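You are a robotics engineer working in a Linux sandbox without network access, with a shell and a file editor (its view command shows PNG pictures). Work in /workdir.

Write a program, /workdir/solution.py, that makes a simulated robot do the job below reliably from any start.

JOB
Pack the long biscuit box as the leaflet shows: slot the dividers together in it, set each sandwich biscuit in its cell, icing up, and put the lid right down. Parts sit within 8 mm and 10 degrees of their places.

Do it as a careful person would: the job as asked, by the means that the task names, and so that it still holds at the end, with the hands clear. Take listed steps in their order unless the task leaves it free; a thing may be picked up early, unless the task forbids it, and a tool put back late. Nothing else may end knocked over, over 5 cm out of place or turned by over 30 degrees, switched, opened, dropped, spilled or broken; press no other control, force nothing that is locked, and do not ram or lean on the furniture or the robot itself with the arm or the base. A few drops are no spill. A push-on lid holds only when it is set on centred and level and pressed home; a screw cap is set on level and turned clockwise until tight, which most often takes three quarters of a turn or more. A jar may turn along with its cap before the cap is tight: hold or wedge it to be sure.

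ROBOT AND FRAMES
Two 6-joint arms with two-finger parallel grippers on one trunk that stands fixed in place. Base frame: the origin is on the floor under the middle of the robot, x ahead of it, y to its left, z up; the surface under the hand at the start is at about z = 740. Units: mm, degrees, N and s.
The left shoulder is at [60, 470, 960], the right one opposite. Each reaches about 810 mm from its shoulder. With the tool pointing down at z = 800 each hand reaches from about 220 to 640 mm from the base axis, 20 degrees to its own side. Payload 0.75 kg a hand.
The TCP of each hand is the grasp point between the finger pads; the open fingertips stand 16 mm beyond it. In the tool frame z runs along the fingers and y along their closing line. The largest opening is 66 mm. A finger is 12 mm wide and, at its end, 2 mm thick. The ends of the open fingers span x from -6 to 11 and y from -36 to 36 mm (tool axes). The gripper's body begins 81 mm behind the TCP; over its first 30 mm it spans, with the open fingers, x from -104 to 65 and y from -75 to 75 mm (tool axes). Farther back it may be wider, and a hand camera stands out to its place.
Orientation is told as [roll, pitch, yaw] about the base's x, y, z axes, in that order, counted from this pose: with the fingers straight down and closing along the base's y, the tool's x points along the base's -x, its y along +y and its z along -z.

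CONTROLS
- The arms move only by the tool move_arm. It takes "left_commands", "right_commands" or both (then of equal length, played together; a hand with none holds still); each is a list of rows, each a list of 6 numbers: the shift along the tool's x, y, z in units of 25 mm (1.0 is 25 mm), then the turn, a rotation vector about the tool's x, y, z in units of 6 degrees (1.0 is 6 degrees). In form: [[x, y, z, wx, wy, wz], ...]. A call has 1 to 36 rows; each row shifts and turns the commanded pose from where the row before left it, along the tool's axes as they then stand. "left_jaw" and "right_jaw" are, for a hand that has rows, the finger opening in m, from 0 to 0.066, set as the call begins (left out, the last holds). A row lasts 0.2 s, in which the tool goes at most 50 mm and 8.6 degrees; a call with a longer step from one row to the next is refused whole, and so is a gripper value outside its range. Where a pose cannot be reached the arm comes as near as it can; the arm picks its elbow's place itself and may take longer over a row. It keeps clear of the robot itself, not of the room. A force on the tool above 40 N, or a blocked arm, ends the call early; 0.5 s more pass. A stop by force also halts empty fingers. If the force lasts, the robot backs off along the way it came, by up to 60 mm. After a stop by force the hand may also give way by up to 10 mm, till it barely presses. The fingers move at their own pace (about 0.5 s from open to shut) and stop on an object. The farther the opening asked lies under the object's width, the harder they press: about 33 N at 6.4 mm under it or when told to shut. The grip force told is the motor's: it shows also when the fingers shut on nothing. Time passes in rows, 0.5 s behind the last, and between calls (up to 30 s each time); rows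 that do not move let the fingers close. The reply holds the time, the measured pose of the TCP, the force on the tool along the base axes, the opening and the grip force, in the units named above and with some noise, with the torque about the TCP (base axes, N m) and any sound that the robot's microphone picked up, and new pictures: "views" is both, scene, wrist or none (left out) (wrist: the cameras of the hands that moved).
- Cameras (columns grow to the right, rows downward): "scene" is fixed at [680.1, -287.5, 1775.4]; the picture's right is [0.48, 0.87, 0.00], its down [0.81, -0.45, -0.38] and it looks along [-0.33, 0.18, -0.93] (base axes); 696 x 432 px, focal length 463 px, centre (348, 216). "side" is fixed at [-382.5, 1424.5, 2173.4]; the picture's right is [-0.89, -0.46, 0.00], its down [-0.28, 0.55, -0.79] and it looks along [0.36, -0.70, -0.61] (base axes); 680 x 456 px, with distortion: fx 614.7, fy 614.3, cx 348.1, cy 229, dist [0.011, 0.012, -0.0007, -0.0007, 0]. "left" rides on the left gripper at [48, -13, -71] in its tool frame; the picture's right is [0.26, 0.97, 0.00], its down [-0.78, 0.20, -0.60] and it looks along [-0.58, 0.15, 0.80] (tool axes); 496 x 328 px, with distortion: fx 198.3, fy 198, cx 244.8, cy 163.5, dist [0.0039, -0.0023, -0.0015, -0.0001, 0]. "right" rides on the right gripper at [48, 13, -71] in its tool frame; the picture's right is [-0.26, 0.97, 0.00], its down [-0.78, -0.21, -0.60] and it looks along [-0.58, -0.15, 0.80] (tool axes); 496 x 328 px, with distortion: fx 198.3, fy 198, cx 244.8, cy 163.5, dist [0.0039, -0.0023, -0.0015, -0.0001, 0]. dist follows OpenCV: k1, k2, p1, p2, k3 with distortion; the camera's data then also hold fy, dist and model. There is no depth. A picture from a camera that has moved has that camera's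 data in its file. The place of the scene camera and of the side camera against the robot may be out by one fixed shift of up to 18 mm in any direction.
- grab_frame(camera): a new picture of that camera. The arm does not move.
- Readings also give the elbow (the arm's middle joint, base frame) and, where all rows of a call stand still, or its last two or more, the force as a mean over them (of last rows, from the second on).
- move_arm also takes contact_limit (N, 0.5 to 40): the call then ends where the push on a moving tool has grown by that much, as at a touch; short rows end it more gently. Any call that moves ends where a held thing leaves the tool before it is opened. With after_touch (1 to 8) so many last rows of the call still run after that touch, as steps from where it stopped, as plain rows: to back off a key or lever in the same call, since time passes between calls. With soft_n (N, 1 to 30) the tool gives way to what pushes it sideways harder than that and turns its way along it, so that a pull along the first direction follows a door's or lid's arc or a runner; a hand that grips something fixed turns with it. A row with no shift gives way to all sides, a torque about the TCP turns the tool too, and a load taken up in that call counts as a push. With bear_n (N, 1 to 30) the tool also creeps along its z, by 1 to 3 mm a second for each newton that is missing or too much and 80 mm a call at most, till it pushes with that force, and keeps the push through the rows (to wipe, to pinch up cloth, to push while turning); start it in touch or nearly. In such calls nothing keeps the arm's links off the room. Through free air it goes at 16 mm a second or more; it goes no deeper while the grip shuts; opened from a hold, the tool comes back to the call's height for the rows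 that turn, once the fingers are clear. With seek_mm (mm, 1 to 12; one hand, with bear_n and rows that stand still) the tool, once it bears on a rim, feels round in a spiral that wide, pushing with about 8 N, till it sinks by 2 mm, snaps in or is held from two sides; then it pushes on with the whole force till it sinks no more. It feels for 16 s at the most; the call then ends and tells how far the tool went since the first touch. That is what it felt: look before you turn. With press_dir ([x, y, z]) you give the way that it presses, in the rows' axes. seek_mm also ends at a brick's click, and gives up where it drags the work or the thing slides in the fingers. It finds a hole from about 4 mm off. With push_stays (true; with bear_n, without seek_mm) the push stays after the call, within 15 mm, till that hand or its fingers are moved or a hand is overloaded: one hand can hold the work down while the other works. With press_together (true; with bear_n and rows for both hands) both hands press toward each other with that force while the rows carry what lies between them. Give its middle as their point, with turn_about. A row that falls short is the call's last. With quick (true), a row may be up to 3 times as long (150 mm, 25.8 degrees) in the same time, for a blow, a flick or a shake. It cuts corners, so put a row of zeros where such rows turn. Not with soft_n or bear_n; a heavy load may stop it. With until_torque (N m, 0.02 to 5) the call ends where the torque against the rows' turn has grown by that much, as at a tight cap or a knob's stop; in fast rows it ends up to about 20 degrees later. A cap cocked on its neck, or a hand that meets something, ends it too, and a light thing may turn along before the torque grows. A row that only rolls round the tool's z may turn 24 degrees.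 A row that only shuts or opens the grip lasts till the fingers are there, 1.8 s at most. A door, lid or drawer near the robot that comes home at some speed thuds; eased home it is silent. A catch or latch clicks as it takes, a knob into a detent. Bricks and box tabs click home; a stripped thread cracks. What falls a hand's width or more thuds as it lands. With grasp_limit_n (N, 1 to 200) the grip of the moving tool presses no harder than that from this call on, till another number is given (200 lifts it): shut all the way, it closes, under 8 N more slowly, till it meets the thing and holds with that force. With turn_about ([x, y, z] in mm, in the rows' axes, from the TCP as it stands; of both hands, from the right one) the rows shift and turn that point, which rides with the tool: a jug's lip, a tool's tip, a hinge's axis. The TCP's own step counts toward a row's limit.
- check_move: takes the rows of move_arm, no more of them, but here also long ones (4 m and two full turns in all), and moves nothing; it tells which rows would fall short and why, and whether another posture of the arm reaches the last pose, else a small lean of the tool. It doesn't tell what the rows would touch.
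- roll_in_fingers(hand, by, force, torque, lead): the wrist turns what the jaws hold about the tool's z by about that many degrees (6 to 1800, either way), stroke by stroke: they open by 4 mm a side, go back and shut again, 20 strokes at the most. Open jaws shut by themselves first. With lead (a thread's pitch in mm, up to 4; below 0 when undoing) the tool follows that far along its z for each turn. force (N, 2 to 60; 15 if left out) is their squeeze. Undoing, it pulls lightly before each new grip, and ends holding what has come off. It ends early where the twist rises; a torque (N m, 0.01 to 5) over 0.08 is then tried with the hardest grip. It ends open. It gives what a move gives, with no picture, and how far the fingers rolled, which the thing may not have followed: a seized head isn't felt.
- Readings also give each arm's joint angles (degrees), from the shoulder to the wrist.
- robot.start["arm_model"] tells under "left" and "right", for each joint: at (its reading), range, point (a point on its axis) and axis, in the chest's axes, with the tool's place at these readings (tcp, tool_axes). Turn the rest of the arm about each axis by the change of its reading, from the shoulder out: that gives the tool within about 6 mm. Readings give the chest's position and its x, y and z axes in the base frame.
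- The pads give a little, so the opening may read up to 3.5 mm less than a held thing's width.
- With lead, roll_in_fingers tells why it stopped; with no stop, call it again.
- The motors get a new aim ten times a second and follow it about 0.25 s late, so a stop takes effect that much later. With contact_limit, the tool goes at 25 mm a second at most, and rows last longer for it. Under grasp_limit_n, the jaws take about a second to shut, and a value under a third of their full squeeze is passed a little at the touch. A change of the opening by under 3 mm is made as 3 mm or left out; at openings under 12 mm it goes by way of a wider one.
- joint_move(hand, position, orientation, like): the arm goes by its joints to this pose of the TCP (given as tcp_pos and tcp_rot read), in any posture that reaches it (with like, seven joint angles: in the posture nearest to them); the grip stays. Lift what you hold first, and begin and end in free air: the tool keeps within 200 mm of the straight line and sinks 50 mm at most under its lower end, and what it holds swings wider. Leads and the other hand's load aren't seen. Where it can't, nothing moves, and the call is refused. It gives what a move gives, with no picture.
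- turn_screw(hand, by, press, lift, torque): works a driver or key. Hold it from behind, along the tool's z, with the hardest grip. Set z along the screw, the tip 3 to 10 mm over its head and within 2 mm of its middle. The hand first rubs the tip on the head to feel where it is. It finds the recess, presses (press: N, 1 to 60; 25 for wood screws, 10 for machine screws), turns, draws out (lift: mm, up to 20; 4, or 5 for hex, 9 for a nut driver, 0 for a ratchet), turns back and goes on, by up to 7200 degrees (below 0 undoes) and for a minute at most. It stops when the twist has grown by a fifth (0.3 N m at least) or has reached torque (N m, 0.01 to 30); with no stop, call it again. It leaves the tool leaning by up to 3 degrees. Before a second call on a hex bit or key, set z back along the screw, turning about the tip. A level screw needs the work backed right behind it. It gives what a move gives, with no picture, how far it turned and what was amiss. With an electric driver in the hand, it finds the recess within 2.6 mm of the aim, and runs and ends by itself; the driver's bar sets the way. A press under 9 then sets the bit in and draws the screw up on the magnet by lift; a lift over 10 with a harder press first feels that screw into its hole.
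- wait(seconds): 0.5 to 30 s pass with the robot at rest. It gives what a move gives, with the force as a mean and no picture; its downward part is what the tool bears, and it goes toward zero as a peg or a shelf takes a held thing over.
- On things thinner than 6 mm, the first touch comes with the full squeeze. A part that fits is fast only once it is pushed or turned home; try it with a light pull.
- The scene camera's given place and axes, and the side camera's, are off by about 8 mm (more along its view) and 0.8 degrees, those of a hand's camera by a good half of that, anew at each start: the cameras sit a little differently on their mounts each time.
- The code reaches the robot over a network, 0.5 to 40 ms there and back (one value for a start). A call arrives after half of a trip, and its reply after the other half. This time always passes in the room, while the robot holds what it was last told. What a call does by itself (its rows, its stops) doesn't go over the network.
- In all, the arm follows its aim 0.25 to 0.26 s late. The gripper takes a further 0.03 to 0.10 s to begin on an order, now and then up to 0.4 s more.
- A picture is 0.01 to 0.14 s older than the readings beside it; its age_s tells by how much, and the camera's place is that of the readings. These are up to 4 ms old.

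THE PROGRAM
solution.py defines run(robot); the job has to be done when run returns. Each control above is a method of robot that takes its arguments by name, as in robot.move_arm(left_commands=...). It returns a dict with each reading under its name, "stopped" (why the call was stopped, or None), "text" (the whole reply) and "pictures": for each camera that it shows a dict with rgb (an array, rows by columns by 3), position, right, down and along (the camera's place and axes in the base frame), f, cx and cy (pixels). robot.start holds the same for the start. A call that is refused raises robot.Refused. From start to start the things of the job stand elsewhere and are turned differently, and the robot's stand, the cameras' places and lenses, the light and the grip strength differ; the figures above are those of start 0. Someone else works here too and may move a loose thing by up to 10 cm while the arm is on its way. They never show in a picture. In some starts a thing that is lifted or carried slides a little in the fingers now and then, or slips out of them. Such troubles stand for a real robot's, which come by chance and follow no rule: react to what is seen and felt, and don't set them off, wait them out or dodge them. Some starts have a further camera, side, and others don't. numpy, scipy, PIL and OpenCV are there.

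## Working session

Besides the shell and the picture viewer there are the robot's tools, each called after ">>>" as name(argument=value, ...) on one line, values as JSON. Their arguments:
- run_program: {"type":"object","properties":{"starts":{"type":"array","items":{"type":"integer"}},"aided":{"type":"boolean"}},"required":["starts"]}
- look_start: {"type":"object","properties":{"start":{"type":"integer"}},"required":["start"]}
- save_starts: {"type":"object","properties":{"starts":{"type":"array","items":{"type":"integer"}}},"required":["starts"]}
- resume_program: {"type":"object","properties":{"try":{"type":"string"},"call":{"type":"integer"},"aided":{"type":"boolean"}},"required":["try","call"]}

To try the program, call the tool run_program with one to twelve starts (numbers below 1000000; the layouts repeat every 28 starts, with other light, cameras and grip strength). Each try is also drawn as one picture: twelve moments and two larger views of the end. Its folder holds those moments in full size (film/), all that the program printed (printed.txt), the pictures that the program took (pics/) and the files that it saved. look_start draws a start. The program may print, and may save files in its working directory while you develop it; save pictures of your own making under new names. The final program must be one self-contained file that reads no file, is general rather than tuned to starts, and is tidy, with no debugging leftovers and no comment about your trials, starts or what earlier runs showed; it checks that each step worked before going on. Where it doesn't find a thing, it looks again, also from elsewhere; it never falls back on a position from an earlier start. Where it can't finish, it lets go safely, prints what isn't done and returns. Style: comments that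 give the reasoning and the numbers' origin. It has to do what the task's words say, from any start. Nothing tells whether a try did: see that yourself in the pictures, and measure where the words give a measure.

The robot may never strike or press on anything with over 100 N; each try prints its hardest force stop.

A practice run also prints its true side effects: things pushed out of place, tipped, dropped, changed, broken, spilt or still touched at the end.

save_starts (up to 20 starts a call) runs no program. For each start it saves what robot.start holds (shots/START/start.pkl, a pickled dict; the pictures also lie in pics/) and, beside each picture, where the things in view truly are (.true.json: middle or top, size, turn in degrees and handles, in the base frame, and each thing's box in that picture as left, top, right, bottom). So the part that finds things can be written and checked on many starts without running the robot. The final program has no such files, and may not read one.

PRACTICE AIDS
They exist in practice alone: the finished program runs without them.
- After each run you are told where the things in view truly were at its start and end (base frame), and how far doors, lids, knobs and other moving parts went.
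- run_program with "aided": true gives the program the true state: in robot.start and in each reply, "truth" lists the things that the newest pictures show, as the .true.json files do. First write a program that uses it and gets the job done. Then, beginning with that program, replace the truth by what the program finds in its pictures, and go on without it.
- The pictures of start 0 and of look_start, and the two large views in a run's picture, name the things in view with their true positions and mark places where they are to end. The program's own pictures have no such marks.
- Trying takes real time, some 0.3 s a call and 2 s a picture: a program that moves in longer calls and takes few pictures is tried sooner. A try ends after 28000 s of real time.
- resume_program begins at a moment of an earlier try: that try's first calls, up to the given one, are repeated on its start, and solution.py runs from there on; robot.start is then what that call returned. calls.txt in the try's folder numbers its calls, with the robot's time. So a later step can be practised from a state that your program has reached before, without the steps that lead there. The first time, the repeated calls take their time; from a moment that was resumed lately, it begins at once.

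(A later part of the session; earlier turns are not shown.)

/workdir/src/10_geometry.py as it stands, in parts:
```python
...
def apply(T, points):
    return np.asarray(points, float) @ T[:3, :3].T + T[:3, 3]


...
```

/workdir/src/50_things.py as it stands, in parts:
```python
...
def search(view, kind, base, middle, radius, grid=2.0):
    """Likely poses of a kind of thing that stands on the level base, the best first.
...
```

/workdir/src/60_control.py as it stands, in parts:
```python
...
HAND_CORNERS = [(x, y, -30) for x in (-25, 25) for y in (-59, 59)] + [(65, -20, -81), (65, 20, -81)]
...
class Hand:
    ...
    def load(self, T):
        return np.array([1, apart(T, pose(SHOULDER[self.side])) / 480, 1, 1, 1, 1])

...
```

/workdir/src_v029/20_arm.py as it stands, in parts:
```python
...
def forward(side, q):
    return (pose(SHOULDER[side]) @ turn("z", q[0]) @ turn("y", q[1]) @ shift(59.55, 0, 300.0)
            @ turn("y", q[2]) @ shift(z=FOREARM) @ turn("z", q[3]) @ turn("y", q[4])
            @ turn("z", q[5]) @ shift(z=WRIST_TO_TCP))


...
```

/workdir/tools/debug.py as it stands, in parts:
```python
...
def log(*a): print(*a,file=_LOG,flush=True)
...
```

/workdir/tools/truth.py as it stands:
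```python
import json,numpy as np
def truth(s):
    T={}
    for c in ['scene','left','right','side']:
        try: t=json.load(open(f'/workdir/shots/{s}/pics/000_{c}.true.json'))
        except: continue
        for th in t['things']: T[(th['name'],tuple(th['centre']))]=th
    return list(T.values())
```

```bash
cd /workdir && python3 - <<'E'
import pickle,glob,numpy as np
for f in sorted(glob.glob('src/[1-8]*.py')): exec(open(f).read())
np.set_printoptions(suppress=True,precision=1,linewidth=200)
D=pickle.load(open('runs/046_start124/dbg.pkl','rb'))
M=D['moves']
for i,m in enumerate(M):
    e=(m['T']-m['goal'])[:3,3]
    if abs(e[2])>9 or (i+1<len(M) and abs((M[i+1]['T']-M[i+1]['goal'])[2,3])>9):
        print(i,m['side'],m['by'],'q',m['q'],'want',m['want'],'aim',m['aim'],'e',e)
        print('   corners',apply(forward(m['side'],m['q']),HAND_CORNERS).round())
E
cat src/20_arm.py
```

```text
202 left carry q [-72.8  42.8  74.8  11.2  44.4 -14.4] want [-72.9  42.6  75.2  11.4  43.9 -14.4] aim [-73.1  42.1  74.2  11.4  44.  -14.6] e [ 0.6 -0.3  0.1]
   corners [[ 207. -112.  845.]
 [ 312.  -61.  856.]
 [ 188.  -69.  828.]
 [ 293.  -18.  839.]
 [ 196.   -4.  866.]
 [ 232.   13.  870.]]
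203 left carry q [-73.   45.2  79.   13.8  35.3 -17.1] want [-73.3  46.3  80.3  15.8  31.9 -18.8] aim [-73.5  45.8  80.2  15.9  31.6 -19. ] e [ 0.8 -0.2 13.6]
   corners [[ 203. -109.  807.]
 [ 310.  -59.  818.]
 [ 185.  -66.  789.]
 [ 291.  -16.  800.]
 [ 194.    0.  824.]
 [ 230.   17.  828.]]
204 left carry q [-73.   42.   75.8  10.8  44.4 -14.1] want [-73.   42.8  77.9  12.2  41.  -15.4] aim [-73.1  40.5  77.   12.1  40.9 -15.1] e [-1.4 -3.9 16. ]
   corners [[ 202. -109.  846.]
 [ 308.  -59.  857.]
 [ 183.  -66.  830.]
 [ 289.  -15.  840.]
 [ 192.   -1.  868.]
 [ 228.   16.  872.]]
205 left carry q [-14.6 -18.3 124.7   5.8  76.1 -12.1] want [-13.1 -17.3 128.1   5.4  71.4 -10.9] aim [-13.  -18.3 127.2   5.2  71.3 -10.6] e [-0.1 -5.1 21.4]
   corners [[ 320.  364. 1003.]
 [ 328.  482. 1015.]
 [ 270.  368. 1004.]
 [ 279.  485. 1017.]
 [ 234.  404. 1060.]
 [ 237.  444. 1064.]]
229 left carry q [-72.5  46.3  67.8   8.6  55.8 -11.7] want [-72.4  46.6  68.7   8.7  54.1 -12. ] aim [-72.5  44.5  68.    8.4  54.  -11.7] e [-0.9  0.   6.9]
   corners [[ 207. -107.  835.]
 [ 312.  -56.  847.]
 [ 186.  -63.  825.]
 [ 292.  -12.  837.]
 [ 196.   -3.  871.]
 [ 232.   14.  875.]]
230 left carry q [-13.9 -18.3 126.9   5.5  73.8 -11.5] want [-13.1 -17.2 128.2   5.4  71.4 -10.9] aim [-13.  -18.2 127.5   5.2  71.3 -10.6] e [-2.3 -2.6 10.8]
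   corners [[ 317.  367.  993.]
 [ 326.  484. 1004.]
 [ 267.  371.  994.]
 [ 276.  488. 1005.]
 [ 231.  407. 1049.]
 [ 234.  447. 1053.]]
# ---------------------------------------------------------------------------------------------
# The arm, from robot.start["arm_model"]: waist, shoulder, elbow and a three-axis wrist.
# ---------------------------------------------------------------------------------------------

SHOULDER = {"left": np.array([60.0, 470.0, 960.0]), "right": np.array([60.0, -470.0, 960.0])}
UPPER_ARM = np.hypot(59.55, 300.0)
ELBOW_CRANK = np.degrees(np.arctan2(59.55, 300.0))
FOREARM = 300.0
WRIST_TO_TCP = 199.8


def forward(side, q):
    return (pose(SHOULDER[side]) @ turn("z", q[0]) @ turn("y", q[1]) @ shift(59.55, 0, 300.0)
            @ turn("y", q[2]) @ shift(z=FOREARM) @ turn("z", q[3]) @ turn("y", q[4])
            @ turn("z", q[5]) @ shift(z=WRIST_TO_TCP))


def stretch(side, T):
    """The distance from the shoulder to the wrist; the arm is straight at 606."""
    return norm(T[:3, 3] - WRIST_TO_TCP * T[:3, 2] - SHOULDER[side])


def joints(side, T):
    """The joint angles for a tool pose, elbow up; beyond reach, those of the straight arm."""
    wrist = T[:3, 3] - WRIST_TO_TCP * T[:3, 2] - SHOULDER[side]
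    d = np.clip(norm(wrist), 100.0, UPPER_ARM + FOREARM - 0.01)
    waist = np.degrees(np.arctan2(wrist[1], wrist[0]))
    lean = np.degrees(np.arctan2(norm(wrist[:2]), wrist[2]))
    upper = lean - np.degrees(np.arccos((UPPER_ARM ** 2 + d * d - FOREARM ** 2) / (2 * UPPER_ARM * d)))
    fore = lean + np.degrees(np.arccos((FOREARM ** 2 + d * d - UPPER_ARM ** 2) / (2 * FOREARM * d)))
    M = (turn("z", waist) @ turn("y", fore)).T @ T
    hand = np.degrees([np.arctan2(M[1, 2], M[0, 2]), np.arccos(np.clip(M[2, 2], -1, 1)),
                       np.arctan2(M[2, 1], -M[2, 0])])
    return np.r_[waist, upper - ELBOW_CRANK, fore - upper + ELBOW_CRANK, hand]
```

```bash
cd /workdir && ls -lt tools/x_* | head -20; ls runs | grep -v mock | sed 's/_start.*//' | uniq -c | tail -22; for f in $(ls -t tools/x_*.py | head -7); do echo "=== $f"; cut -c1-210 $f | head -42; done
```

```text
-rw-r--r-- 1 agent agent 1713 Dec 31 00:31 tools/x_wedge.py
-rw-r--r-- 1 agent agent 1216 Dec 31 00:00 tools/x_anchor.py
-rw-r--r-- 1 agent agent 1010 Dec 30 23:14 tools/x_grip.py
      1 025
      1 026
      6 027
     12 028
     12 029
      4 030
      1 031
      1 032
      1 033
      3 034
      2 035
      1 036
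      1 037
      1 038
      1 039
      1 040
      2 041
     12 042
      1 043
      6 044
      1 045
      6 046
=== tools/x_wedge.py

def run(robot):
    out=open('grips.txt','w')
    table=Table(robot);table.get_bearings();take_stock(table);hand=table.left
    things=sorted([t for k in BISCUITS for t in table.loose(k)],key=lambda t:(t.kind.name,t.T[0,3]))
    for i,b in enumerate(things):
        try:
            c,grip=easiest(hand,biscuit_grips(b.kind),b.T)
            w=breadth(b.kind,grip)-(1.2 if b.kind is ROUND else 0);d=(2,3,4)[i%3];s=[]
            for rep in range(3):
                table.travel(hand,shift(z=32)@b.T@grip);hand.look();table.see(hand,b);T=b.T@grip
                table.carry(hand,shift(z=14)@T,pace=5)
                os=[]
                for k in range(5):
                    if k: hand.set_jaw(w+8)
                    hand.set_jaw(w-d);hand.wait(1);os.append(hand.opening)
                    if abs(hand.opening-(w-d))<.6: break
                hand.settle(shift(z=14)@T,.7);e=unstep(inv(shift(z=14)@T)@hand.T)[1]
                table.carry(hand,T,pace=1.5,touching=True);hand.wait(.5)
                a=[os,round(e,1),round(hand.T[2,3]-T[2,3],1),hand.opening,hand.squeeze]
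                table.carry(hand,shift(z=20)@T,pace=4,touching=True);hand.look();a+=[hand.opening,hand.squeeze]
                tr=hand.reply['truth'];tr=tr['things'] if isinstance(tr,dict) else tr
                t=min([t for t in tr if 'sandwich' in t['name']],key=lambda t:norm(np.array(t['centre'][:2])-b.T[:2,3]));a+=[t['centre'][2]-754,t['tilt']]
                table.carry(hand,shift(z=1)@T,pace=3,touching=True);hand.set_jaw(w+17);table.rise(hand)
                s.append(a)
            print(b.kind.name[0],b.T[:2,3].round(),round(w,1),d,s,file=out,flush=True)
        except Trouble as t: print(t,file=out,flush=True)
=== tools/x_anchor.py

def run(robot):
    np.set_printoptions(suppress=True,precision=2,linewidth=200)
    h=Hand(robot,'right');rng=np.random.default_rng(0)
    P=flat(400,-250,900,40)@turn('y',-15)@DOWN
    def probe(tag):
        out=[]
        for _ in range(3):
            h.sag=SAG;h.move(shift(z=30)@P,touching=True);h.move(P,pace=4,touching=True);out.append(unstep(inv(P)@h.T))
        print(tag,np.mean(out,axis=0),np.std(out,axis=0))
    probe('start')
    for k in range(4):
        for i in range(25):
            T=flat(rng.uniform(300,480),rng.uniform(-400,0),rng.uniform(880,950),rng.uniform(-20,80))@turn('y',-rng.uniform(0,30))@DOWN
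            if h.reaches(T,10): h.move(T,pace=45,touching=True)
        probe('after25')
    T=flat(330,50,900,70)@turn('y',-25)@DOWN;h.move(T,touching=True)
    a,t=h.T,h.reply['time'];h.anchor(h.idle());print('anchor',h.reply['time']-t,unstep(inv(a)@h.T),h.reply['text'][:200]);probe('anchored')
    a,t=h.T,h.reply['time'];h.anchor(h.idle());print('anchor',h.reply['time']-t,unstep(inv(a)@h.T));probe('anchored')
    for v in (0.004,0.0004):
        a=h.T
        for _ in range(5): h.note(robot.move_arm(right_commands=[[0,0,0,0,0,v]]*36))
        print(v*6*180,unstep(inv(a)@h.T))
=== tools/x_grip.py

def run(robot):
    out=open('grips.txt','w')
    table=Table(robot);table.get_bearings();take_stock(table);hand=table.left
    things=sorted([t for k in BISCUITS for t in table.loose(k)],key=lambda t:(t.kind.name,t.T[0,3]))
    for i,b in enumerate(things):
        try:
            c,grip=easiest(hand,biscuit_grips(b.kind),b.T)
            w=breadth(b.kind,grip);table.approach(hand,b,grip,w+17);s=[];lim=(11.5,15,19)[i%3]
            for rep in range(10):
                hand.set_jaw(w+6+(rep*.9+i*.3)%3 if rep<7 else w+17,grasp_limit_n=200)
                o=hand.opening
                hand.set_jaw(w-2.0-.8*(b.kind is ROUND),grasp_limit_n=lim)
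                a=[o,hand.opening,hand.squeeze]
                hand.wait(1.5);a+=[hand.opening,hand.squeeze]
                s.append(a)
            hand.set_jaw(w+17,grasp_limit_n=200)
            print(repr((f'{lim}'+b.kind.name[0],b.T[:2,3].round().tolist(),round(float(w),1),s)),file=out,flush=True);table.rise(hand)
        except Trouble as t: pass
```

```bash
cd /workdir && for r in 031 032 033 034 035 036 037 038 039 040 041; do for d in runs/${r}_*; do echo "=== $d"; sed -n '/^def run(robot)/,$p' $d/solution.py | awk 'BEGIN{n=0} /^def run\(robot\)/{n++; buf=""} {buf=buf"\n"$0} END{print buf}' | grep -n "set_jaw\|wait\|lim=" | cut -c1-170 | head -8; head -c 700 $d/grips.txt 2>/dev/null; echo; break; done; done
```

```text
=== runs/031_start115

=== runs/032_start115
4:    def jaw(side,mm,lim=200,n=2):

=== runs/033_start115
5:        t0=robot.wait(seconds=.5)['time'];out=[]

=== runs/034_start115
7:        lim=(1.2,2,3)[i%3]
12:                t0=hand.reply['time'];hand.set_jaw(0.0,grasp_limit_n=lim);a=f"{hand.opening}/{hand.squeeze}{'!' if hand.reply['stopped'] else ''}";dt=hand.reply['time'
13:                hand.set_jaw(0.0,grasp_limit_n=lim);c=f"{hand.opening}/{hand.squeeze}{'!' if hand.reply['stopped'] else ''}"
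14:                s.append(f"{a}>{c}");hand.set_jaw(w+17)
f [309. 235.] 1.2 34.5 30.8/12.5>30.3/3.4 30.6/2.3>30.8/2.8 29.6/0.8>30.2/3.9 30.8/9.2>29.2/9.6 33.5/0.5>33.5/0.4
f [380. 176.] 2 34.5 30.3/11.3>29.4/3.9 30.3/13.7>27.3/1.1 28.3/8.1>27.4/4.5 29.5/1.6>29.6/2.4 28.5/10.8>28.5/3.5
f [451. 116.] 3 34.5 29.8/13.4>28.7/4.0 28.9/0.1>29.0/3.7 28.6/9.3>27.7/4.0 28.5/3.3>28.2/4.5 30.4/1.6>30.4/0.9
h [321. 104.] 1.2 34.5 30.8/12.8>29.2/4.0 29.4/2.5>29.9/3.8 30.2/2.1>30.4/2.8 33.5/0.8>33.5/1.3 33.0/1.1>33.0/1.7
h [376. 240.] 2 34.5 30.4/8.7>29.9/4.2 33.3/0.7>30.4/3.8 33.1/1.2>33.1/1.2 30.9/12.3>30.3/3.5 30.2/7.2>29.0/3.9
h [386. 110.] 3 34.5 30.3/0.7>29.9/4.0 30.2/8.2>29.9/4.1 30.7/7.8>29.0/5.1 29.2/10.4>29.2/4.3 29.4/9.0>28.9/5.4
h [442. 245.] 1.2 34.5
=== runs/035_start115
7:        lim=(1.3,1.8,2.4)[i%3]
12:                t0=hand.reply['time'];hand.set_jaw(0.0,grasp_limit_n=lim);a=[(hand.opening,hand.squeeze,hand.reply['time']-t0,bool(hand.reply['stopped']))]
13:                for _ in range(4): hand.wait(.5);a.append((hand.opening,hand.squeeze,hand.reply['time']-t0,False))
14:                s.append(a);hand.set_jaw(w+17)
('f', [309.0, 236.0], 1.3, 34.5, [[(33.4, 1.0, 2.1000000000000014, False), (33.3, 1.1, 3.1000000000000014, False), (33.3, 1.0, 4.100000000000001, False), (33.3, 0.4, 5.100000000000001, False), (33.3, 0.7, 6.100000000000001, False)], [(33.7, 1.1, 2.0, False), (33.7, 1.3, 3.0, False), (33.5, 0.8, 4.0, False), (33.5, 0.8, 5.0, False), (33.7, 1.1, 6.0, False)], [(29.0, 8.4, 2.9000000000000057, False), (29.2, 3.9, 3.9000000000000057, False), (29.9, 4.1, 4.900000000000006, False), (30.2, 4.2, 5.900000000000006, False), (30.2, 3.6, 6.900000000000006, False)], [(33.4, 1.1, 2.0999999999999943, False), (33.4, 1.2, 3.0999999999999943, False), (33.4, 1.1, 4.099999999999994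, False), (33.4, 0.9, 5.0999999
=== runs/036_start92
7:        lim=(1.6,2.6,3.6)[i%3]
13:                for _ in range(3): hand.wait(.5);a.append((hand.opening,hand.squeeze,hand.reply['time']-t0,False))
14:                s.append(a);hand.set_jaw(w+17)
('f', [314.0, 287.0], 1.6, 34.5, [[(32.7, 0.1, 1.1000000000000014, True), (32.9, 0.4, 2.1000000000000014, False), (32.9, 0.4, 3.1000000000000014, False), (32.9, 0.5, 4.100000000000001, False)], [(31.2, 1.1, 1.2000000000000028, False), (31.2, 1.8, 2.200000000000003, False), (31.2, 1.6, 3.200000000000003, False), (31.2, 1.1, 4.200000000000003, False)], [(31.4, 1.3, 1.0999999999999943, False), (31.2, 1.0, 2.1999999999999886, False), (31.2, 1.3, 3.1999999999999886, False), (31.2, 1.5, 4.199999999999989, False)], [(31.4, 1.4, 1.0999999999999943, False), (31.2, 1.3, 2.200000000000003, False), (31.2, 1.4, 3.200000000000003, False), (31.2, 1.8, 4.200000000000003, False)], [(32.1, 3.0, 1.299999999999
=== runs/037_start92
5:        r0=robot.wait(seconds=.5)
11:        r=robot.wait(seconds=.5);print(fr[0][0],fr[-1][0],g['text'][:200],r['time']-r0['time'],r['left_opening'],r['left_grip_force'])

=== runs/038_start92
6:        r0=robot.wait(seconds=.5)
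12:        r=robot.wait(seconds=.5);print(round(r['time']-r0['time'],2),r['left_opening'],r['left_grip_force'])

=== runs/039_start92
12:                hand.set_jaw(0.0,grasp_limit_n=1.0);a=[o,hand.opening,hand.squeeze]
13:                hand.wait(1.5);a+=[hand.opening,hand.squeeze]
14:                s.append(a);hand.set_jaw(w+12+(rep*.9+i*.3)%3,grasp_limit_n=200)
('f', [313.0, 287.0], 34.5, [[50.9, 33.2, 1.4, 33.2, 0.9], [46.4, 33.4, 0.8, 33.6, 1.1], [47.7, 33.2, 0.7, 33.2, 1.1], [48.3, 31.0, 3.3, 31.0, 3.0], [49.0, 33.2, 1.0, 33.2, 0.7], [47.3, 33.6, 0.6, 33.6, 0.8], [47.7, 31.5, 8.5, 30.4, 2.8], [48.5, 30.2, 1.9, 30.4, 3.1], [46.4, 33.6, 0.6, 33.6, 0.5]])
('f', [329.0, 223.0], 34.5, [[51.7, 33.8, 1.2, 33.8, 0.8], [46.9, 34.0, 0.8, 34.0, 0.7], [48.1, 30.6, 11.3, 30.6, 2.7], [48.5, 28.7, 0.7, 29.8, 3.0], [46.9, 31.0, 7.6, 29.1, 3.1], [47.1, 31.4, 9.1, 29.3, 3.6], [48.3, 29.6, 1.0, 29.6, 3.5], [48.6, 33.1, 0.7, 33.1, 0.9], [46.9, 29.8, 0.6, 29.1, 4.0]])
('f', [392.0, 240.0], 34.5, [[50.9, 29.8, 1.8, 30.2, 3.5], [47.3, 31.5, 9.3, 27.2, 6.8], [48.3, 31.
=== runs/040_start92
15:                    time.sleep(3.5);hand.wait(.5)
16:                else: hand.set_jaw(w-1.8,grasp_limit_n=15 if V=='C' else 7)
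18:                hand.wait(1.5);a+=[hand.opening,hand.squeeze]
19:                s.append(a);hand.set_jaw(w+(15 if V in 'AB' else 6)+(rep*.9+i*.3)%3,grasp_limit_n=200)
('Af', [314.0, 287.0], 34.5, [[50.9, 28.9, 3.5, 28.9, 3.0], [49.8, 32.1, 1.2, 32.1, 0.9], [50.2, 28.1, 3.6, 28.1, 3.1], [51.1, 31.0, 1.0, 31.0, 1.0], [52.1, 31.5, 0.8, 31.5, 1.2], [49.6, 28.3, 3.1, 28.3, 3.5], [51.5, 27.7, 4.0, 27.7, 3.8], [51.7, 31.0, 1.2, 31.0, 1.1]])
('Bf', [329.0, 223.0], 34.5, [[50.9, 29.8, 3.4, 29.8, 3.8], [49.8, 28.9, 5.0, 28.9, 4.7], [50.7, 29.4, 3.5, 29.4, 4.4], [51.5, 29.4, 3.5, 29.4, 3.5], [49.6, 29.1, 4.6, 29.1, 4.4], [50.0, 29.1, 4.2, 29.1, 3.7], [51.1, 27.6, 4.8, 27.6, 5.0], [52.6, 28.1, 3.9, 28.1, 3.7]])
('Cf', [393.0, 240.0], 34.5, [[50.9, 32.1, 0.8, 32.7, 0.7], [40.7, 31.4, 1.9, 31.2, 1.5], [42.2, 31.2, 1.9, 31.0, 0.9], [42.9, 32.7, 1.0, 32.7, 1.3], [40.7, 3
=== runs/041_start90
9:            w=breadth(b.kind,grip);table.approach(hand,b,grip,w+17);s=[];lim=(11.5,15,19)[i%3]
11:                hand.set_jaw(w+6+(rep*.9+i*.3)%3 if rep<7 else w+17,grasp_limit_n=200)
13:                hand.set_jaw(w-2.0-.8*(b.kind is ROUND),grasp_limit_n=lim)
15:                hand.wait(1.5);a+=[hand.opening,hand.squeeze]
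17:            hand.set_jaw(w+17,grasp_limit_n=200)
('11.5f', [308.0, 224.0], 34.5, [[40.0, 31.1, 1.4, 32.5, 1.4], [41.5, 32.0, 1.4, 32.0, 1.8], [41.8, 32.6, 1.9, 32.5, 1.5], [43.5, 27.5, 10.0, 32.5, 0.7], [41.5, 31.8, 1.3, 31.6, 0.7], [41.7, 32.0, 1.0, 31.8, 1.3], [42.8, 31.8, 1.2, 31.6, 1.0], [51.7, 32.0, 1.8, 31.6, 1.5], [51.7, 31.6, 1.9, 31.6, 1.3], [51.7, 32.0, 1.4, 31.8, 1.0]])
('15f', [323.0, 289.0], 34.5, [[40.8, 32.1, 1.3, 32.6, 1.5], [41.3, 27.5, 10.7, 32.8, 0.4], [42.8, 31.6, 1.3, 31.6, 1.6], [40.6, 31.8, 1.3, 31.6, 1.3], [41.7, 27.5, 9.3, 32.5, 0.6], [42.5, 27.4, 9.9, 32.6, 0.2], [42.8, 27.4, 10.0, 32.5, 0.4], [51.7, 31.8, 1.2, 31.6, 0.9], [51.7, 30.3, 2.5, 32.8, 0.1], [51.9, 27.4, 9.4, 32.8, 1.0]])
('19f', [371.0, 209.0], 34.5, [
```

```bash
cd /workdir && for d in runs/040_start92 runs/037_start92 runs/038_start92 runs/033_start115 runs/032_start115; do echo "=== $d"; awk '/^def run\(robot\)/{buf=""} {buf=buf"\n"$0} END{print buf}' $d/solution.py | cut -c1-260; head -c 1800 $d/printed.txt; done; cut -c1-330 runs/040_start92/grips.txt
```

```text
=== runs/040_start92

def run(robot):
    out=open('grips.txt','w')
    table=Table(robot);table.get_bearings();take_stock(table);hand=table.left;sign=1
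    things=sorted([t for k in BISCUITS for t in table.loose(k)],key=lambda t:(t.kind.name,t.T[0,3]))
    for i,b in enumerate(things):
        try:
            c,grip=easiest(hand,biscuit_grips(b.kind),b.T)
            w=breadth(b.kind,grip);table.approach(hand,b,grip,w+17);s=[];V='ABCDABCDAB'[i]
            for rep in range(8):
                o=hand.opening
                if V in 'AB':
                    sign=-sign
                    robot.move_arm(left_commands=[[0]*6],right_commands=[[0,0,0.1*sign,0,0,0]],left_jaw=0.0,grasp_limit_n=1 if V=='A' else 2.5)
                    time.sleep(3.5);hand.wait(.5)
                else: hand.set_jaw(w-1.8,grasp_limit_n=15 if V=='C' else 7)
                a=[o,hand.opening,hand.squeeze]
                hand.wait(1.5);a+=[hand.opening,hand.squeeze]
                s.append(a);hand.set_jaw(w+(15 if V in 'AB' else 6)+(rep*.9+i*.3)%3,grasp_limit_n=200)
            print(repr((V+b.kind.name[0],b.T[:2,3].round().tolist(),round(float(w),1),s)),file=out,flush=True);table.rise(hand)
        except Trouble as t: pass
=== runs/037_start92

def run(robot):
    F=[]
    def film(tag,mm,lim,n):
        r0=robot.wait(seconds=.5)
        r=robot.move_arm(left_commands=[[0,0,0,0,0,0]],right_commands=[[0,0,-0.1,0,0,0]],left_jaw=mm/1000,grasp_limit_n=lim)
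        print(tag,'call took',round(r['time']-r0['time'],2),r['left_opening'],r['left_grip_force'])
        fr=[]
        for i in range(n):
            g=robot.grab_frame(camera='left');fr.append((g['taken'],g['pictures']['left']))
        r=robot.wait(seconds=.5);print(fr[0][0],fr[-1][0],g['text'][:200],r['time']-r0['time'],r['left_opening'],r['left_grip_force'])
        F.append((tag,r0,fr,r))
    print(robot.start['left_opening'])
    film('lim2',0,2,12)
    pickle.dump(F,open('film.pkl','wb'))
50.9
lim2 call took 1.3 35.3 1.3
  taken 2.500000000000007 29.6 10.4
=== runs/038_start92

def run(robot):
    F=[]
    def film(tag,mm,lim,n):
        robot.move_arm(left_commands=[[0]*6]*2,left_jaw=.056,grasp_limit_n=200)
        r0=robot.wait(seconds=.5)
        r=robot.move_arm(left_commands=[[0,0,0,0,0,0]],right_commands=[[0,0,-0.1,0,0,0]],left_jaw=mm/1000,grasp_limit_n=lim)
        print(tag,'call took',round(r['time']-r0['time'],2),r['left_opening'],r['left_grip_force'])
        fr=[]
        for i in range(n):
            g=robot.grab_frame(camera='left');fr.append(g['pictures']['left']);time.sleep(.05)
        r=robot.wait(seconds=.5);print(round(r['time']-r0['time'],2),r['left_opening'],r['left_grip_force'])
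        F.append((tag,{k:v for k,v in r0.items() if k!='pictures'},fr,{k:v for k,v in r.items() if k!='pictures'}))
    for lim in (1,2,1,3): film(lim,0,lim,36)
    robot.move_arm(left_commands=[[0]*6]*2,left_jaw=.056,grasp_limit_n=200)
    pickle.dump(F,open('film.pkl','wb'))
1 call took 0.8 46.0 0.0
4.4 34.2 0.0
2 call took 1.2 40.1 0.1
4.8 30.6 2.8
1 call took 1.3 39.5 0.0
4.8 33.6 0.5
3 call took 1.3 39.7 0.0
4.8 31.2 1.9
=== runs/033_start115

def run(robot):
    side='left'
    def trace(lim,n=26):
        t0=robot.wait(seconds=.5)['time'];out=[]
        r=robot.move_arm(left_commands=[[0,0,0.002,0,0,0]],left_jaw=0.0,grasp_limit_n=lim)
        for i in range(n):
            out.append(f"{r['time']-t0:.1f}:{r[side+'_opening']}/{r[side+'_grip_force']}")
            time.sleep(.05)
            r=robot.grab_frame(camera='left')
            if 'time' not in r or side+'_opening' not in r: print(list(r));break
        print(lim,' '.join(out))
    print(robot.start['left_opening'])
    trace(3)
    robot.move_arm(left_commands=[[0]*6]*2,left_jaw=0.0515)
    trace(1.5)
    robot.move_arm(left_commands=[[0]*6]*2,left_jaw=0.0515)
31.2
['stopped', 'text', 'taken', 'pictures']
3 1.5:26.4/1.3
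['stopped', 'text', 'taken', 'pictures']
1.5 2.1:30.0/1.8
=== runs/032_start115

def run(robot):
    Z=[[0]*6]
    def jaw(side,mm,lim=200,n=2):
        out=[]
        for i in range(n):
            k={side+'_commands':Z}
            if i==0: k[side+'_jaw']=mm/1000;k['grasp_limit_n']=lim
            r=robot.move_arm(**k);out.append(f"{r['time']-T[0]:.1f}:{r[side+'_opening']}/{r[side+'_grip_force']}{'!' if r['stopped'] else ''}");T[0]=r['time']
        print(mm,' '.join(out),end=' | ')
    T=[robot.start['time']]
    for seq in ((40,36.9,33.8),(42,38.9,35.8,32.7),(38,34.9,31.8),(40,36.9,33.8,30.7),(39,35.8,32.7,29.6),(40,36.9,33.8,30.7),(37,31),(50,31),(50,)):
        for mm in seq: jaw('left',mm)
        print()
40 0.7:40.3/0.0 0.8:40.3/0.1 | 36.9 1.2:37.3/0.0 0.7:37.3/0.2 | 33.8 1.0:33.5/0.7! 0.7:33.5/1.0 | 
42 0.9:41.6/0.0 0.7:41.6/0.0 | 38.9 1.3:38.6/0.1 0.7:38.6/0.0 | 35.8 1.2:35.8/0.0 0.7:35.8/0.0 | 32.7 0.9:32.1/1.0! 0.7:32.9/1.1 | 
38 0.9:38.0/0.1 0.8:38.0/0.1 | 34.9 1.2:34.8/0.2 0.7:34.8/0.0 | 31.8 0.8:25.9/12.3! 0.9:31.7/0.1 | 
40 0.7:39.6/0.0 0.7:39.6/0.1 | 36.9 0.7:36.7/0.2 0.7:36.7/0.0 | 33.8 1.2:33.7/0.1 0.8:33.7/0.1 | 30.7 0.8:25.2/13.4 0.7:30.7/1.0 | 
39 0.9:38.7/0.0 0.7:38.7/0.2 | 35.8 1.2:35.8/0.1 0.8:35.8/0.1 | 32.7 0.7:32.8/0.0 0.7:32.8/0.0 | 29.6 0.9:29.8/0.1! 1.2:25.9/4.3 | 
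40 0.7:40.2/0.0 0.7:40.2/0.1 | 36.9 1.2:37.2/0.0 0.8:37.2/0.0 | 33.8 0.7:34.2/0.0 0.7:34.2/0.1 | 30.7 0.7:31.2/0.1 0.7:31.2/0.0 | 
37 0.9:37.2/0.1 0.8:37.2/0.0 | 31 0.7:31.2/0.1 0.7:31.2/0.0 | 
50 0.9:50.2/0.0 0.7:50.2/0.1 | 31 0.9:31.2/0.1 0.8:31.2/0.1 | 
50 0.9:50.2/0.1 0.7:50.2/0.0 | 
('Af', [314.0, 287.0], 34.5, [[50.9, 28.9, 3.5, 28.9, 3.0], [49.8, 32.1, 1.2, 32.1, 0.9], [50.2, 28.1, 3.6, 28.1, 3.1], [51.1, 31.0, 1.0, 31.0, 1.0], [52.1, 31.5, 0.8, 31.5, 1.2], [49.6, 28.3, 3.1, 28.3, 3.5], [51.5, 27.7, 4.0, 27.7, 3.8], [51.7, 31.0, 1.2, 31.0, 1.1]])
('Bf', [329.0, 223.0], 34.5, [[50.9, 29.8, 3.4, 29.8, 3.8], [49.8, 28.9, 5.0, 28.9, 4.7], [50.7, 29.4, 3.5, 29.4, 4.4], [51.5, 29.4, 3.5, 29.4, 3.5], [49.6, 29.1, 4.6, 29.1, 4.4], [50.0, 29.1, 4.2, 29.1, 3.7], [51.1, 27.6, 4.8, 27.6, 5.0], [52.6, 28.1, 3.9, 28.1, 3.7]])
('Cf', [393.0, 240.0], 34.5, [[50.9, 32.1, 0.8, 32.7, 0.7], [40.7, 31.4, 1.9, 31.2, 1.5], [42.2, 31.2, 1.9, 31.0, 0.9], [42.9, 32.7, 1.0, 32.7, 1.3], [40.7, 31.2, 1.5, 31.0, 1.4], [42.0, 34.2, 0.0, 34.2, 0.0], [42.2, 32.7, 0.7, 32.7, 0.6], [40.7, 31.4, 1.6, 31.2, 1.4]])
('Df', [472.0, 194.0], 34.5, [[50.9, 31.7, 1.9, 31.7, 1.7], [41.8, 30.8, 3.3, 32.5, 1.4], [42.4, 32.1, 8.5, 32.5, 0.1], [43.5, 31.9, 1.6, 31.9, 0.8], [40.9, 33.8, 0.0, 33.8, 0.0], [42.0, 33.1, 0.1, 33.1, 0.0], [42.9, 34.0, 0.1, 34.0, 0.0], [41.0, 34.0, 0.0, 34.0, 0.0]])
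('Ah', [346.0, 159.0], 34.5, [[52.1, 33.2, 0.9, 33.2, 1.4], [50.4, 30.6, 2.2, 30.6, 2.6], [51.7, 28.1, 3.8, 28.1, 3.6], [49.2, 27.6, 3.9, 27.6, 3.4], [50.5, 27.0, 3.9, 27.2, 3.6], [51.1, 29.8, 1.4, 29.8, 1.3], [51.9, 27.0, 3.5, 27.0, 3.6], [50.0, 25.5, 3.5, 26.0, 3.4]])
('Bh', [379.0, 303.0], 34.5, [[50.9, 28.9, 4.3, 28.9, 3.8], [50.7, 27.7, 4.6, 27.7, 5.2], [51.9, 29.8, 2.2, 29.8, 1.8], [50.0, 28.3, 3.8, 28.3, 4.1], [50.4, 27.4, 5.1, 27.4, 4.7], [51.3, 27.7, 4.0, 27.7, 4.1], [49.8, 28.7, 3.3, 28.7, 3.0], [50.5, 27.7, 4.3, 27.7, 3.7]])
('Ch', [411.0, 175.0], 34.5, [[51.7, 32.1, 0.9, 32.1, 1.7], [42.2, 31.9, 1.9, 31.9, 1.0], [42.9, 32.3, 1.7, 32.3, 1.5], [41.2, 32.9, 0.0, 32.9, 0.9], [42.0, 32.5, 0.8, 32.5, 0.7], [42.4, 31.9, 1.2, 31.7, 1.5], [40.9, 32.7, 0.0, 32.7, 0.5], [41.6, 32.1, 0.9, 32.1, 0.8]])
('Ar', [521.0, 273.0], 37.0, [[54.0, 30.0, 3.3, 30.0, 3.5], [54.0, 30.6, 3.1, 30.6, 2.6], [52.6, 33.8, 0.6, 33.8, 0.8], [52.8, 34.0, 1.1, 34.0, 0.6], [54.0, 30.8, 2.1, 30.8, 2.7], [51.7, 30.0, 3.5, 30.0, 3.3], [53.0, 30.6, 3.2, 30.6, 2.7], [53.6, 30.8, 2.4, 30.8, 3.4]])
('Br', [536.0, 209.0], 37.0, [[53.8, 30.0, 3.8, 30.0, 3.4], [54.9, 31.2, 2.4, 31.2, 2.8], [52.1, 28.7, 3.9, 28.7, 3.8], [53.8, 29.3, 2.9, 29.3, 3.2], [54.1, 28.3, 4.4, 28.3, 3.9], [52.4, 28.3, 3.6, 28.3, 4.1], [53.4, 31.2, 1.2, 31.2, 1.6], [54.1, 28.7, 3.9, 28.7, 4.2]])
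```

```bash
cd /workdir && ls runs/041_*; for d in runs/041_*; do echo $d; cat $d/printed.txt | head -5; python3 - $d <<'E'
import sys
for l in open(sys.argv[1]+'/grips.txt'):
    n,p,w,s=eval(l)
    print(n,p,w,' '.join(f"{a[1]:.1f}/{a[2]:.0f}>{a[3]:.1f}" for a in s))
E
done; tail -3 runs/041_start90/calls.txt
```

```text
runs/041_start90:
calls.txt
film
film.png
grips.txt
pics
printed.txt
solution.py

runs/041_start92:
calls.txt
film
film.png
grips.txt
pics
printed.txt
solution.py
runs/041_start90
11.5f [308.0, 224.0] 34.5 31.1/1>32.5 32.0/1>32.0 32.6/2>32.5 27.5/10>32.5 31.8/1>31.6 32.0/1>31.8 31.8/1>31.6 32.0/2>31.6 31.6/2>31.6 32.0/1>31.8
15f [323.0, 289.0] 34.5 32.1/1>32.6 27.5/11>32.8 31.6/1>31.6 31.8/1>31.6 27.5/9>32.5 27.4/10>32.6 27.4/10>32.5 31.8/1>31.6 30.3/2>32.8 27.4/9>32.8
19f [371.0, 209.0] 34.5 31.5/3>31.3 32.1/1>33.2 32.5/0>33.0 31.6/1>31.5 33.0/0>33.0 32.5/1>32.5 31.5/2>31.3 33.0/0>33.0 31.6/1>31.5 32.8/0>32.5
11.5f [421.0, 130.0] 34.5 32.6/0>32.6 32.6/1>32.5 31.5/1>32.5 32.0/2>31.8 32.8/0>33.2 32.6/1>32.5 31.8/2>31.6 32.0/2>31.6 32.0/1>32.0 31.8/1>31.6
15h [294.0, 159.0] 34.5 30.9/4>30.9 32.1/0>32.5 31.8/1>31.6 31.6/2>31.6 32.8/0>33.0 32.6/1>32.5 33.0/0>32.8 32.6/1>32.5 32.6/1>32.5 31.5/2>31.3
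19h [358.0, 144.0] 34.5 30.9/3>30.9 33.0/0>31.1 32.0/2>31.8 32.8/0>33.2 31.8/2>31.6 31.8/2>31.6 28.6/2>32.5 31.8/2>31.6 31.8/2>31.6 32.1/2>31.6
11.5h [389.0, 273.0] 38.0 36.0/0>36.4 34.9/2>34.9 35.0/1>34.9 30.4/9>36.6 36.4/0>36.4 30.1/9>36.6 35.0/1>35.0 35.2/1>35.2 35.2/2>35.2 35.9/1>35.9
15h [452.0, 259.0] 38.0 36.0/1>36.0 36.0/0>36.4 36.4/1>36.4 36.0/0>36.0 35.2/2>35.2 34.7/2>34.7 35.2/1>35.2 35.2/1>35.2 35.2/2>35.2 36.0/1>36.0
19r [484.0, 115.0] 37.8 34.7/1>35.4 35.2/0>35.4 33.7/3>33.3 35.4/1>30.9 34.3/1>34.3 29.8/9>35.5 34.9/1>35.0 35.2/1>35.0 29.8/10>35.4 34.9/1>35.4
11.5r [499.0, 180.0] 37.0 34.7/1>28.9 33.7/1>33.5 33.5/1>33.3 34.3/1>34.3 33.3/1>33.3 33.3/1>33.3 33.7/2>33.7 34.2/1>34.2 33.3/1>33.3 33.5/1>33.5
runs/041_start92
11.5f [314.0, 287.0] 34.5 31.7/2>31.7 32.1/3>31.7 32.1/1>31.9 31.7/2>31.7 31.9/2>31.9 32.7/2>32.3 31.9/1>31.7 32.7/2>32.5 32.5/2>32.5 31.9/2>31.9
15f [329.0, 223.0] 34.5 32.5/0>32.9 31.2/2>31.2 31.2/2>31.2 32.5/0>32.7 31.2/2>31.0 31.7/1>31.7 31.5/2>31.5 31.5/2>31.4 32.3/0>32.5 31.4/2>31.2
19f [393.0, 241.0] 34.5 32.5/1>32.5 32.5/0>32.7 32.3/0>32.5 31.2/2>30.8 30.8/1>30.8 31.0/2>30.8 30.8/2>30.8 31.0/2>30.8 30.8/2>33.6 32.3/0>32.3
11.5f [472.0, 194.0] 34.5 31.9/1>31.9 32.5/0>32.7 32.3/0>32.5 32.7/0>32.7 32.1/0>32.3 31.9/1>31.9 32.5/0>32.5 33.4/0>33.4 32.7/0>32.7 33.6/0>33.6
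15h [347.0, 159.0] 34.5 31.7/2>31.7 31.9/2>31.9 32.7/2>32.5 31.7/1>31.7 32.1/1>31.9 32.1/2>32.1 32.5/2>32.5 32.7/2>32.5 32.1/1>32.1 32.1/2>32.1
19h [378.0, 303.0] 34.5 32.7/0>32.9 32.3/0>32.5 32.5/0>32.7 32.3/0>32.5 31.2/2>31.0 31.0/2>31.0 32.5/1>32.5 32.3/1>32.1 32.5/1>32.3 31.0/3>30.8
11.5h [411.0, 175.0] 34.5 31.9/2>31.9 31.5/2>31.5 32.1/3>31.9 32.7/2>32.5 32.7/2>32.7 32.5/2>32.1 31.9/2>31.9 31.7/1>31.7 31.7/2>31.7 31.9/2>31.9
15h [443.0, 320.0] 34.5 32.1/2>32.1 32.7/0>32.7 32.5/0>32.5 32.1/1>32.1 32.5/0>32.3 31.9/1>32.3 32.7/0>32.7 32.9/0>32.9 30.8/2>33.6 32.3/0>32.1
19r [521.0, 273.0] 37.0 32.7/2>32.7 33.8/0>34.0 32.7/2>32.5 35.7/0>35.7 32.5/1>32.5 33.8/1>33.8 34.0/1>34.0 32.5/2>32.5 33.8/1>33.8 32.7/2>32.5
11.5r [535.0, 209.0] 37.0 33.2/2>33.2 34.2/2>34.0 33.8/0>34.0 33.4/1>33.4 35.3/0>35.3 35.3/0>35.3 35.3/0>35.3 33.6/1>33.4 35.5/0>35.5 35.5/0>35.5
407 638.8 s wait
408 639.7 s move_arm
409 641.6 s move_arm
```

```bash
cd /workdir && python3 - <<'E'
import glob,re,numpy as np
for run in ('028','029','042','044','046'):
  for f in sorted(glob.glob(f'runs/{run}_*/log.txt')):
    L=[l for l in open(f)]
    o=[]
    for i,l in enumerate(L):
        if l.startswith('shut') and re.search(r'\(([123]\.\d|[123]),\)',l):
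            p=l.split();k=[x for x in L[:i] if x.startswith('      ->')][-1].split()[1][0]
            o.append(f"{k}{float(p[2]):.0f}/{float(p[3]):.0f}")
    print(f.split('/')[1],' '.join(o))
E
```

```text
028_start58 
028_start60 
028_start61 
028_start67 
028_start69 
028_start70 
028_start71 
028_start73 
028_start74 
028_start77 
028_start78 
028_start80 
029_start100 
029_start104 
029_start107 
029_start109 
029_start110 
029_start111 
029_start87 
029_start90 
029_start91 
029_start92 
029_start94 
029_start96 
042_start116 h33/2 f29/2 r31/5 h31/4 h33/5 f30/5 f31/3 f30/4 h31/4 r32/4 f30/5 f33/1 h30/5 h31/4
042_start117 h31/2 f32/2 f31/3 r33/2 r32/2 h32/2 h35/2 f31/3 f32/2 f32/2 h32/2 h33/3 r33/2 r34/2 f32/2 f32/1 h32/2 h32/1
042_start118 h30/3 f29/4 r30/4 h28/5 h33/3 f30/3 f29/4 f28/4 h33/2 r31/5 f29/4 f29/4 h27/3 h29/2
042_start119 h30/5 f29/5 r30/6 r31/4 h29/5 f32/2 f29/4 h30/5 r31/5 r30/4 f30/5 f30/4 h30/4 h30/4
042_start120 h30/5 f30/4 r32/4 h0/21 h29/5 h32/5 f30/4 f32/2 f31/3 h30/4 r32/4 f31/3 h30/4 h30/5
042_start121 h33/1 h31/2 f30/4 r34/2 r32/3 h30/3 h33/4 f32/2 f30/3 f29/4 h31/3 r31/4 r31/3 f30/4 f30/3 h32/1 h30/3
042_start122 h31/3 f31/3 r33/2 h32/3 h33/4 f32/2 f31/3 f32/2 h32/3 r32/2 f31/3 f31/8 h31/3 h31/1
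042_start123 h29/4 f29/4 f29/5 r30/4 r30/5 h30/4 h33/2 f33/2 f30/4 f30/4 h28/5 h34/2 r31/4 r31/4 f29/4 f29/5 h29/4 h30/2
042_start124 h32/3 f31/3 r33/2 r32/3 h32/2 f31/2 f32/3 f32/2 h33/2 r34/2 r34/2
042_start125 h32/2 f28/5 r30/5 r32/3 h30/4 h33/3 f30/3 f30/3 f31/3 h29/4 h33/3 r30/4 r31/4 f29/4 f28/4 h29/4
042_start126 h30/2 f33/2 r31/5 h33/2 f31/3
042_start127 h33/2 f31/2 r33/3 r32/3 h32/2 f31/4 f31/3 f32/2 f0/20 f32/2
044_start119 h29/4 f30/4 r31/5 r30/4 h32/2 f29/4 f30/4 h30/4 r31/4 r31/4 f28/4 h30/4 h30/5
044_start121 h29/4 f33/2 f29/4 r30/3 r31/3 h33/2 h30/10 f29/4 f28/5 f30/4 h29/4 r32/2 r31/4 f30/3 f31/3 h30/3 h29/4
044_start123 h29/4 f29/5 f28/4 r31/3 r31/4 h28/4 h30/2 f30/4 f30/4 f30/4 h28/5 h34/3 r31/4 r30/4 f30/3 f30/3 h29/4 h29/4
044_start124 h32/2 f32/2 r34/2 r34/2 h32/3 f32/2 f32/2 f32/2 h32/2 r34/2 r32/6 f32/1 f32/1 h32/2 h32/2
044_start126 h30/5 f33/2 r34/2 h30/4 f33/2 f31/3 h31/4 r32/2 f32/2 h33/1 h33/1 h29/2
044_start127 h32/2 f31/3 r33/2 r32/3 h30/3 f32/3 f30/4 f30/4 h31/3 r34/2 r33/2 f30/4 f32/2 h30/2 h31/2
046_start117 h32/2 f32/2 f32/2 r34/2 r34/1 h32/2 h34/2 f33/2 f31/2 f32/1 h32/2 h34/2 r33/3 r33/2 f32/2 f31/3 h32/2 h32/2
046_start118 h30/3 f29/5 r31/4 h29/5 h34/2 f29/4 f30/3 f29/4 h30/3 r31/4 f30/4 f29/4 h30/3 h29/4
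046_start121 h33/2 f30/4 r31/4 r34/1 h29/4 h34/2 f29/4 f29/4 f30/4 h30/4 r33/1 r30/3 f30/4 f31/2 h29/3 h31/2
046_start122 h32/2 f31/3 r32/4 h32/3 h33/3 f32/2 f31/3 f31/4 h32/3 r34/2 f31/4 f32/2 h32/1 h32/3
046_start124 h32/2 f31/2 r35/2 r33/2 h32/2 h32/2 f32/2 f32/1 f32/2 h32/2 r34/1 r32/2 f32/2 f32/2 h34/1 h32/2
046_start126 h29/4 f30/5 r34/2 h30/2 f33/2 f31/3 h31/4 r31/5 f30/5 h30/9
```

```bash
cd /workdir && grep -l "film.pkl" tools/*.py; cat $(grep -l "film.pkl" tools/*.py | head -2) | cut -c1-220; cat src/40_hand.py; sed -n 1,30p runs/038_start92/calls.txt | head -5; cat runs/038_start92/calls.txt | sed -n '1,400p' | grep -n "resum" | head
```

```text
tools/t43.py
exec(open('/workdir/tools/rep.py').read())
F=pickle.load(open(f'/workdir/runs/{sys.argv[1]}/film.pkl','rb'))
mount=[k['mount'] for k in looks('030_start92') if k['side']=='left' and k['mount'] is not None][0]
for tag,r0,fr,r in F:
    out=[];o=r['left_opening']
    for p in fr[::-1]:
        v=View(p)
        fs=[fit_outline(v,lambda x:[(finger(s,g),inv(mount)@shift(0,s*x[0]/2,0)) for s in(1,-1)],[5],reaches=(6,3,2)) for g in (o,o+4)]
        i=int(np.argmax([f.matched for f in fs]));o=o+4*i+fs[i].x[0];out.append(o)
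    print(tag,' '.join(f'{o:.1f}' for o in out[::-1]),'| read',r['left_opening'],'age',fr[0].get('age_s'))
# ---------------------------------------------------------------------------------------------
# The hand. Its finger was triangulated in the hand's camera at several openings: a wedge with a
# knuckle behind it. y counts outward from half the opening.
# ---------------------------------------------------------------------------------------------

TIP = 18.7
WEDGE = np.array([(x, y, z) for xs, ys, z in (((-3.4, 6.7), (0.15, 1.35), TIP),
                                              ((-19.9, 16.8), (4.45, 21.9), -30.0))
                  for x in xs for y in ys])
KNUCKLE = np.array([(x, y, z) for x, z in ((14.4, -29.4), (24.3, -42.3), (26.3, -49), (14.8, -66.5),
                                           (-21, -30), (-21, -75)) for y in (5.1, 26.1)])


def on_finger(points, side, opening):
    return (np.asarray(points) + (0, opening / 2, 0)) * (1, side, 1)


def finger(side, opening):
    """The three edges round a fingertip that the hand's camera sees against the background."""
    wedge = on_finger(WEDGE, side, opening)
    points, tangents = [], []
    for a, b, parts in ((0, 4, np.linspace(0.03, 0.6, 16)), (3, 7, np.linspace(0.03, 0.5, 16)),
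                        (0, 2, np.linspace(0.25, 0.75, 4))):
        points += [wedge[a] + (wedge[b] - wedge[a]) * part for part in parts]
        tangents += [(wedge[b] - wedge[a]) / norm(wedge[b] - wedge[a])] * len(parts)
    return Contour("dark", wedge, np.array(points), np.array(tangents), wedge.mean(axis=0))


def hide_fingers(view, mount, opening):
    """Marks the pixels that the hand's own fingers cover."""
    mask = np.zeros(view.rgb.shape[:2], np.uint8)
    for piece, side in itertools.product((WEDGE, KNUCKLE), (1, -1)):
        corners = apply(inv(mount), on_finger(piece, side, opening))
        corners[:, 2] = np.maximum(corners[:, 2], 3.0)
        cv2.fillConvexPoly(mask, cv2.convexHull((view.project(corners) * 8).astype(np.int32)), 1, shift=3)
    view.hidden = cv2.dilate(mask, np.ones((3, 3), np.uint8)).astype(np.float32)


def find_mount(view, nominal, opening):
    """The camera's true pose in the tool's frame, from where the fingers show; None if they don't.

    The mount is out by some 4 mm and half a degree, so the search starts from several places.
    """
    view.hidden[:] = 0
    fingers = [finger(side, opening) for side in (1, -1)]
    fits = [fit_outline(view, lambda x: [(f, inv(nominal @ step(x))) for f in fingers],
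                        [4, 4, 5, 0.4, 0.4, 0.4], reaches=(12, 8, 4, 2, 2), start=start + (0, 0, 0, 0))
            for start in ((0, 0), (5, 0), (-5, 0), (0, 5), (0, -5))]
    best = max(fits, key=lambda fit: fit.matched)
    return (nominal @ step(best.x), best.share)

1 1.9 s joint_move
2 3.3 s joint_move
3 5.9 s move_arm
4 6.6 s move_arm
5 10.4 s move_arm
```

```bash
cd /workdir && grep -n "wait" runs/041_start90/calls.txt | head -14; sed -n 28,40p runs/041_start90/calls.txt; python3 tools/t43.py 038_start92; cat tools/rep.py | head -20
```

```text
35:35 60.3 s wait
38:38 64.9 s wait
41:41 69.2 s wait
44:44 73.7 s wait
47:47 78.2 s wait
50:50 82.8 s wait
53:53 87.4 s wait
56:56 92.4 s wait
59:59 97.2 s wait
62:62 102.1 s wait
73:73 119.4 s wait
76:76 123.8 s wait
79:79 128.1 s wait
82:82 132.5 s wait
28 49.5 s move_arm
29 50.3 s move_arm
30 52.1 s move_arm
31 54.0 s move_arm
32 56.2 s move_arm
33 57.1 s move_arm
34 58.3 s move_arm
35 60.3 s wait
36 61.5 s move_arm
37 62.9 s move_arm
38 64.9 s wait
39 66.1 s move_arm
40 67.2 s move_arm
1 46.1 46.0 44.2 43.1 43.1 41.1 40.1 40.1 38.1 37.1 37.1 35.5 35.3 35.1 34.9 34.6 34.6 34.5 34.5 34.4 34.4 34.4 34.4 34.4 34.4 34.4 34.4 34.4 34.4 34.4 34.4 34.4 34.4 34.4 34.4 34.4 | read 34.2 age 0.039
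2 40.1 40.1 37.3 37.1 37.1 35.4 35.1 34.9 34.7 34.6 34.5 34.5 34.5 34.4 34.1 33.3 33.0 33.3 33.3 32.8 32.1 31.5 30.9 30.7 30.9 31.0 30.8 30.6 30.5 30.5 30.6 30.6 30.6 30.7 30.7 30.7 | read 30.6 age 0.033
1 39.6 39.6 36.7 36.7 35.5 35.3 34.9 34.6 34.3 34.2 34.1 34.0 34.0 34.0 34.0 33.9 33.9 33.9 33.9 33.9 33.9 33.9 33.9 33.9 33.9 33.9 33.9 33.9 33.9 33.9 33.9 34.0 33.9 33.9 33.9 33.9 | read 33.6 age 0.039
3 39.9 36.9 36.9 36.9 35.4 35.2 34.9 34.7 34.4 34.3 34.2 33.8 33.2 32.5 32.3 32.5 32.4 31.9 31.7 31.7 31.8 31.7 31.2 31.1 31.0 31.1 31.2 31.2 31.3 31.4 31.4 31.4 31.4 31.4 31.4 31.4 | read 31.2 age 0.036
"replay helpers: exec this, then H=hand_at(run,n)"
import glob,pickle,sys
for f in sorted(glob.glob('/workdir/src/[1-8]*.py')): exec(open(f).read())
_s=open('/workdir/tools/dev.py').read();exec(_s[_s.index('np.set_print'):]);exec(open('/workdir/tools/truth.py').read())
def p4(T):
    y=yaw_of(T);l=unstep(turn('z',-y)@T);return f'[{T[0,3]:.1f} {T[1,3]:.1f} {T[2,3]:.1f}] yaw {y:.2f} tilt {l[3]:.2f} {l[4]:.2f}'
def looks(run): return pickle.load(open(f'/workdir/runs/{run}/dbg.pkl','rb'))['looks']
def hand_at(k,H=None):
    if H is None:
        H=Hand.__new__(Hand);H.side=k['side'];H.offset=k['offset'];H.spread=np.diag(FIXED_ERROR**2);H.held=None
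    H.q=k['q'];H.mount=k['mount'];H.opening=k['opening'];H.grip=k['grip']
    if k['held']: H.held=Thing([x for x in globals().values() if isinstance(x,Kind) and x.name==k['held']][0],H.T@H.grip)
    p=dict(k['picture']);p['rgb']=cv2.imdecode(p['rgb'],1);v=H.view=View(p);v.T=H.T@H.mount;hide_fingers(v,H.mount,H.opening);return H
```

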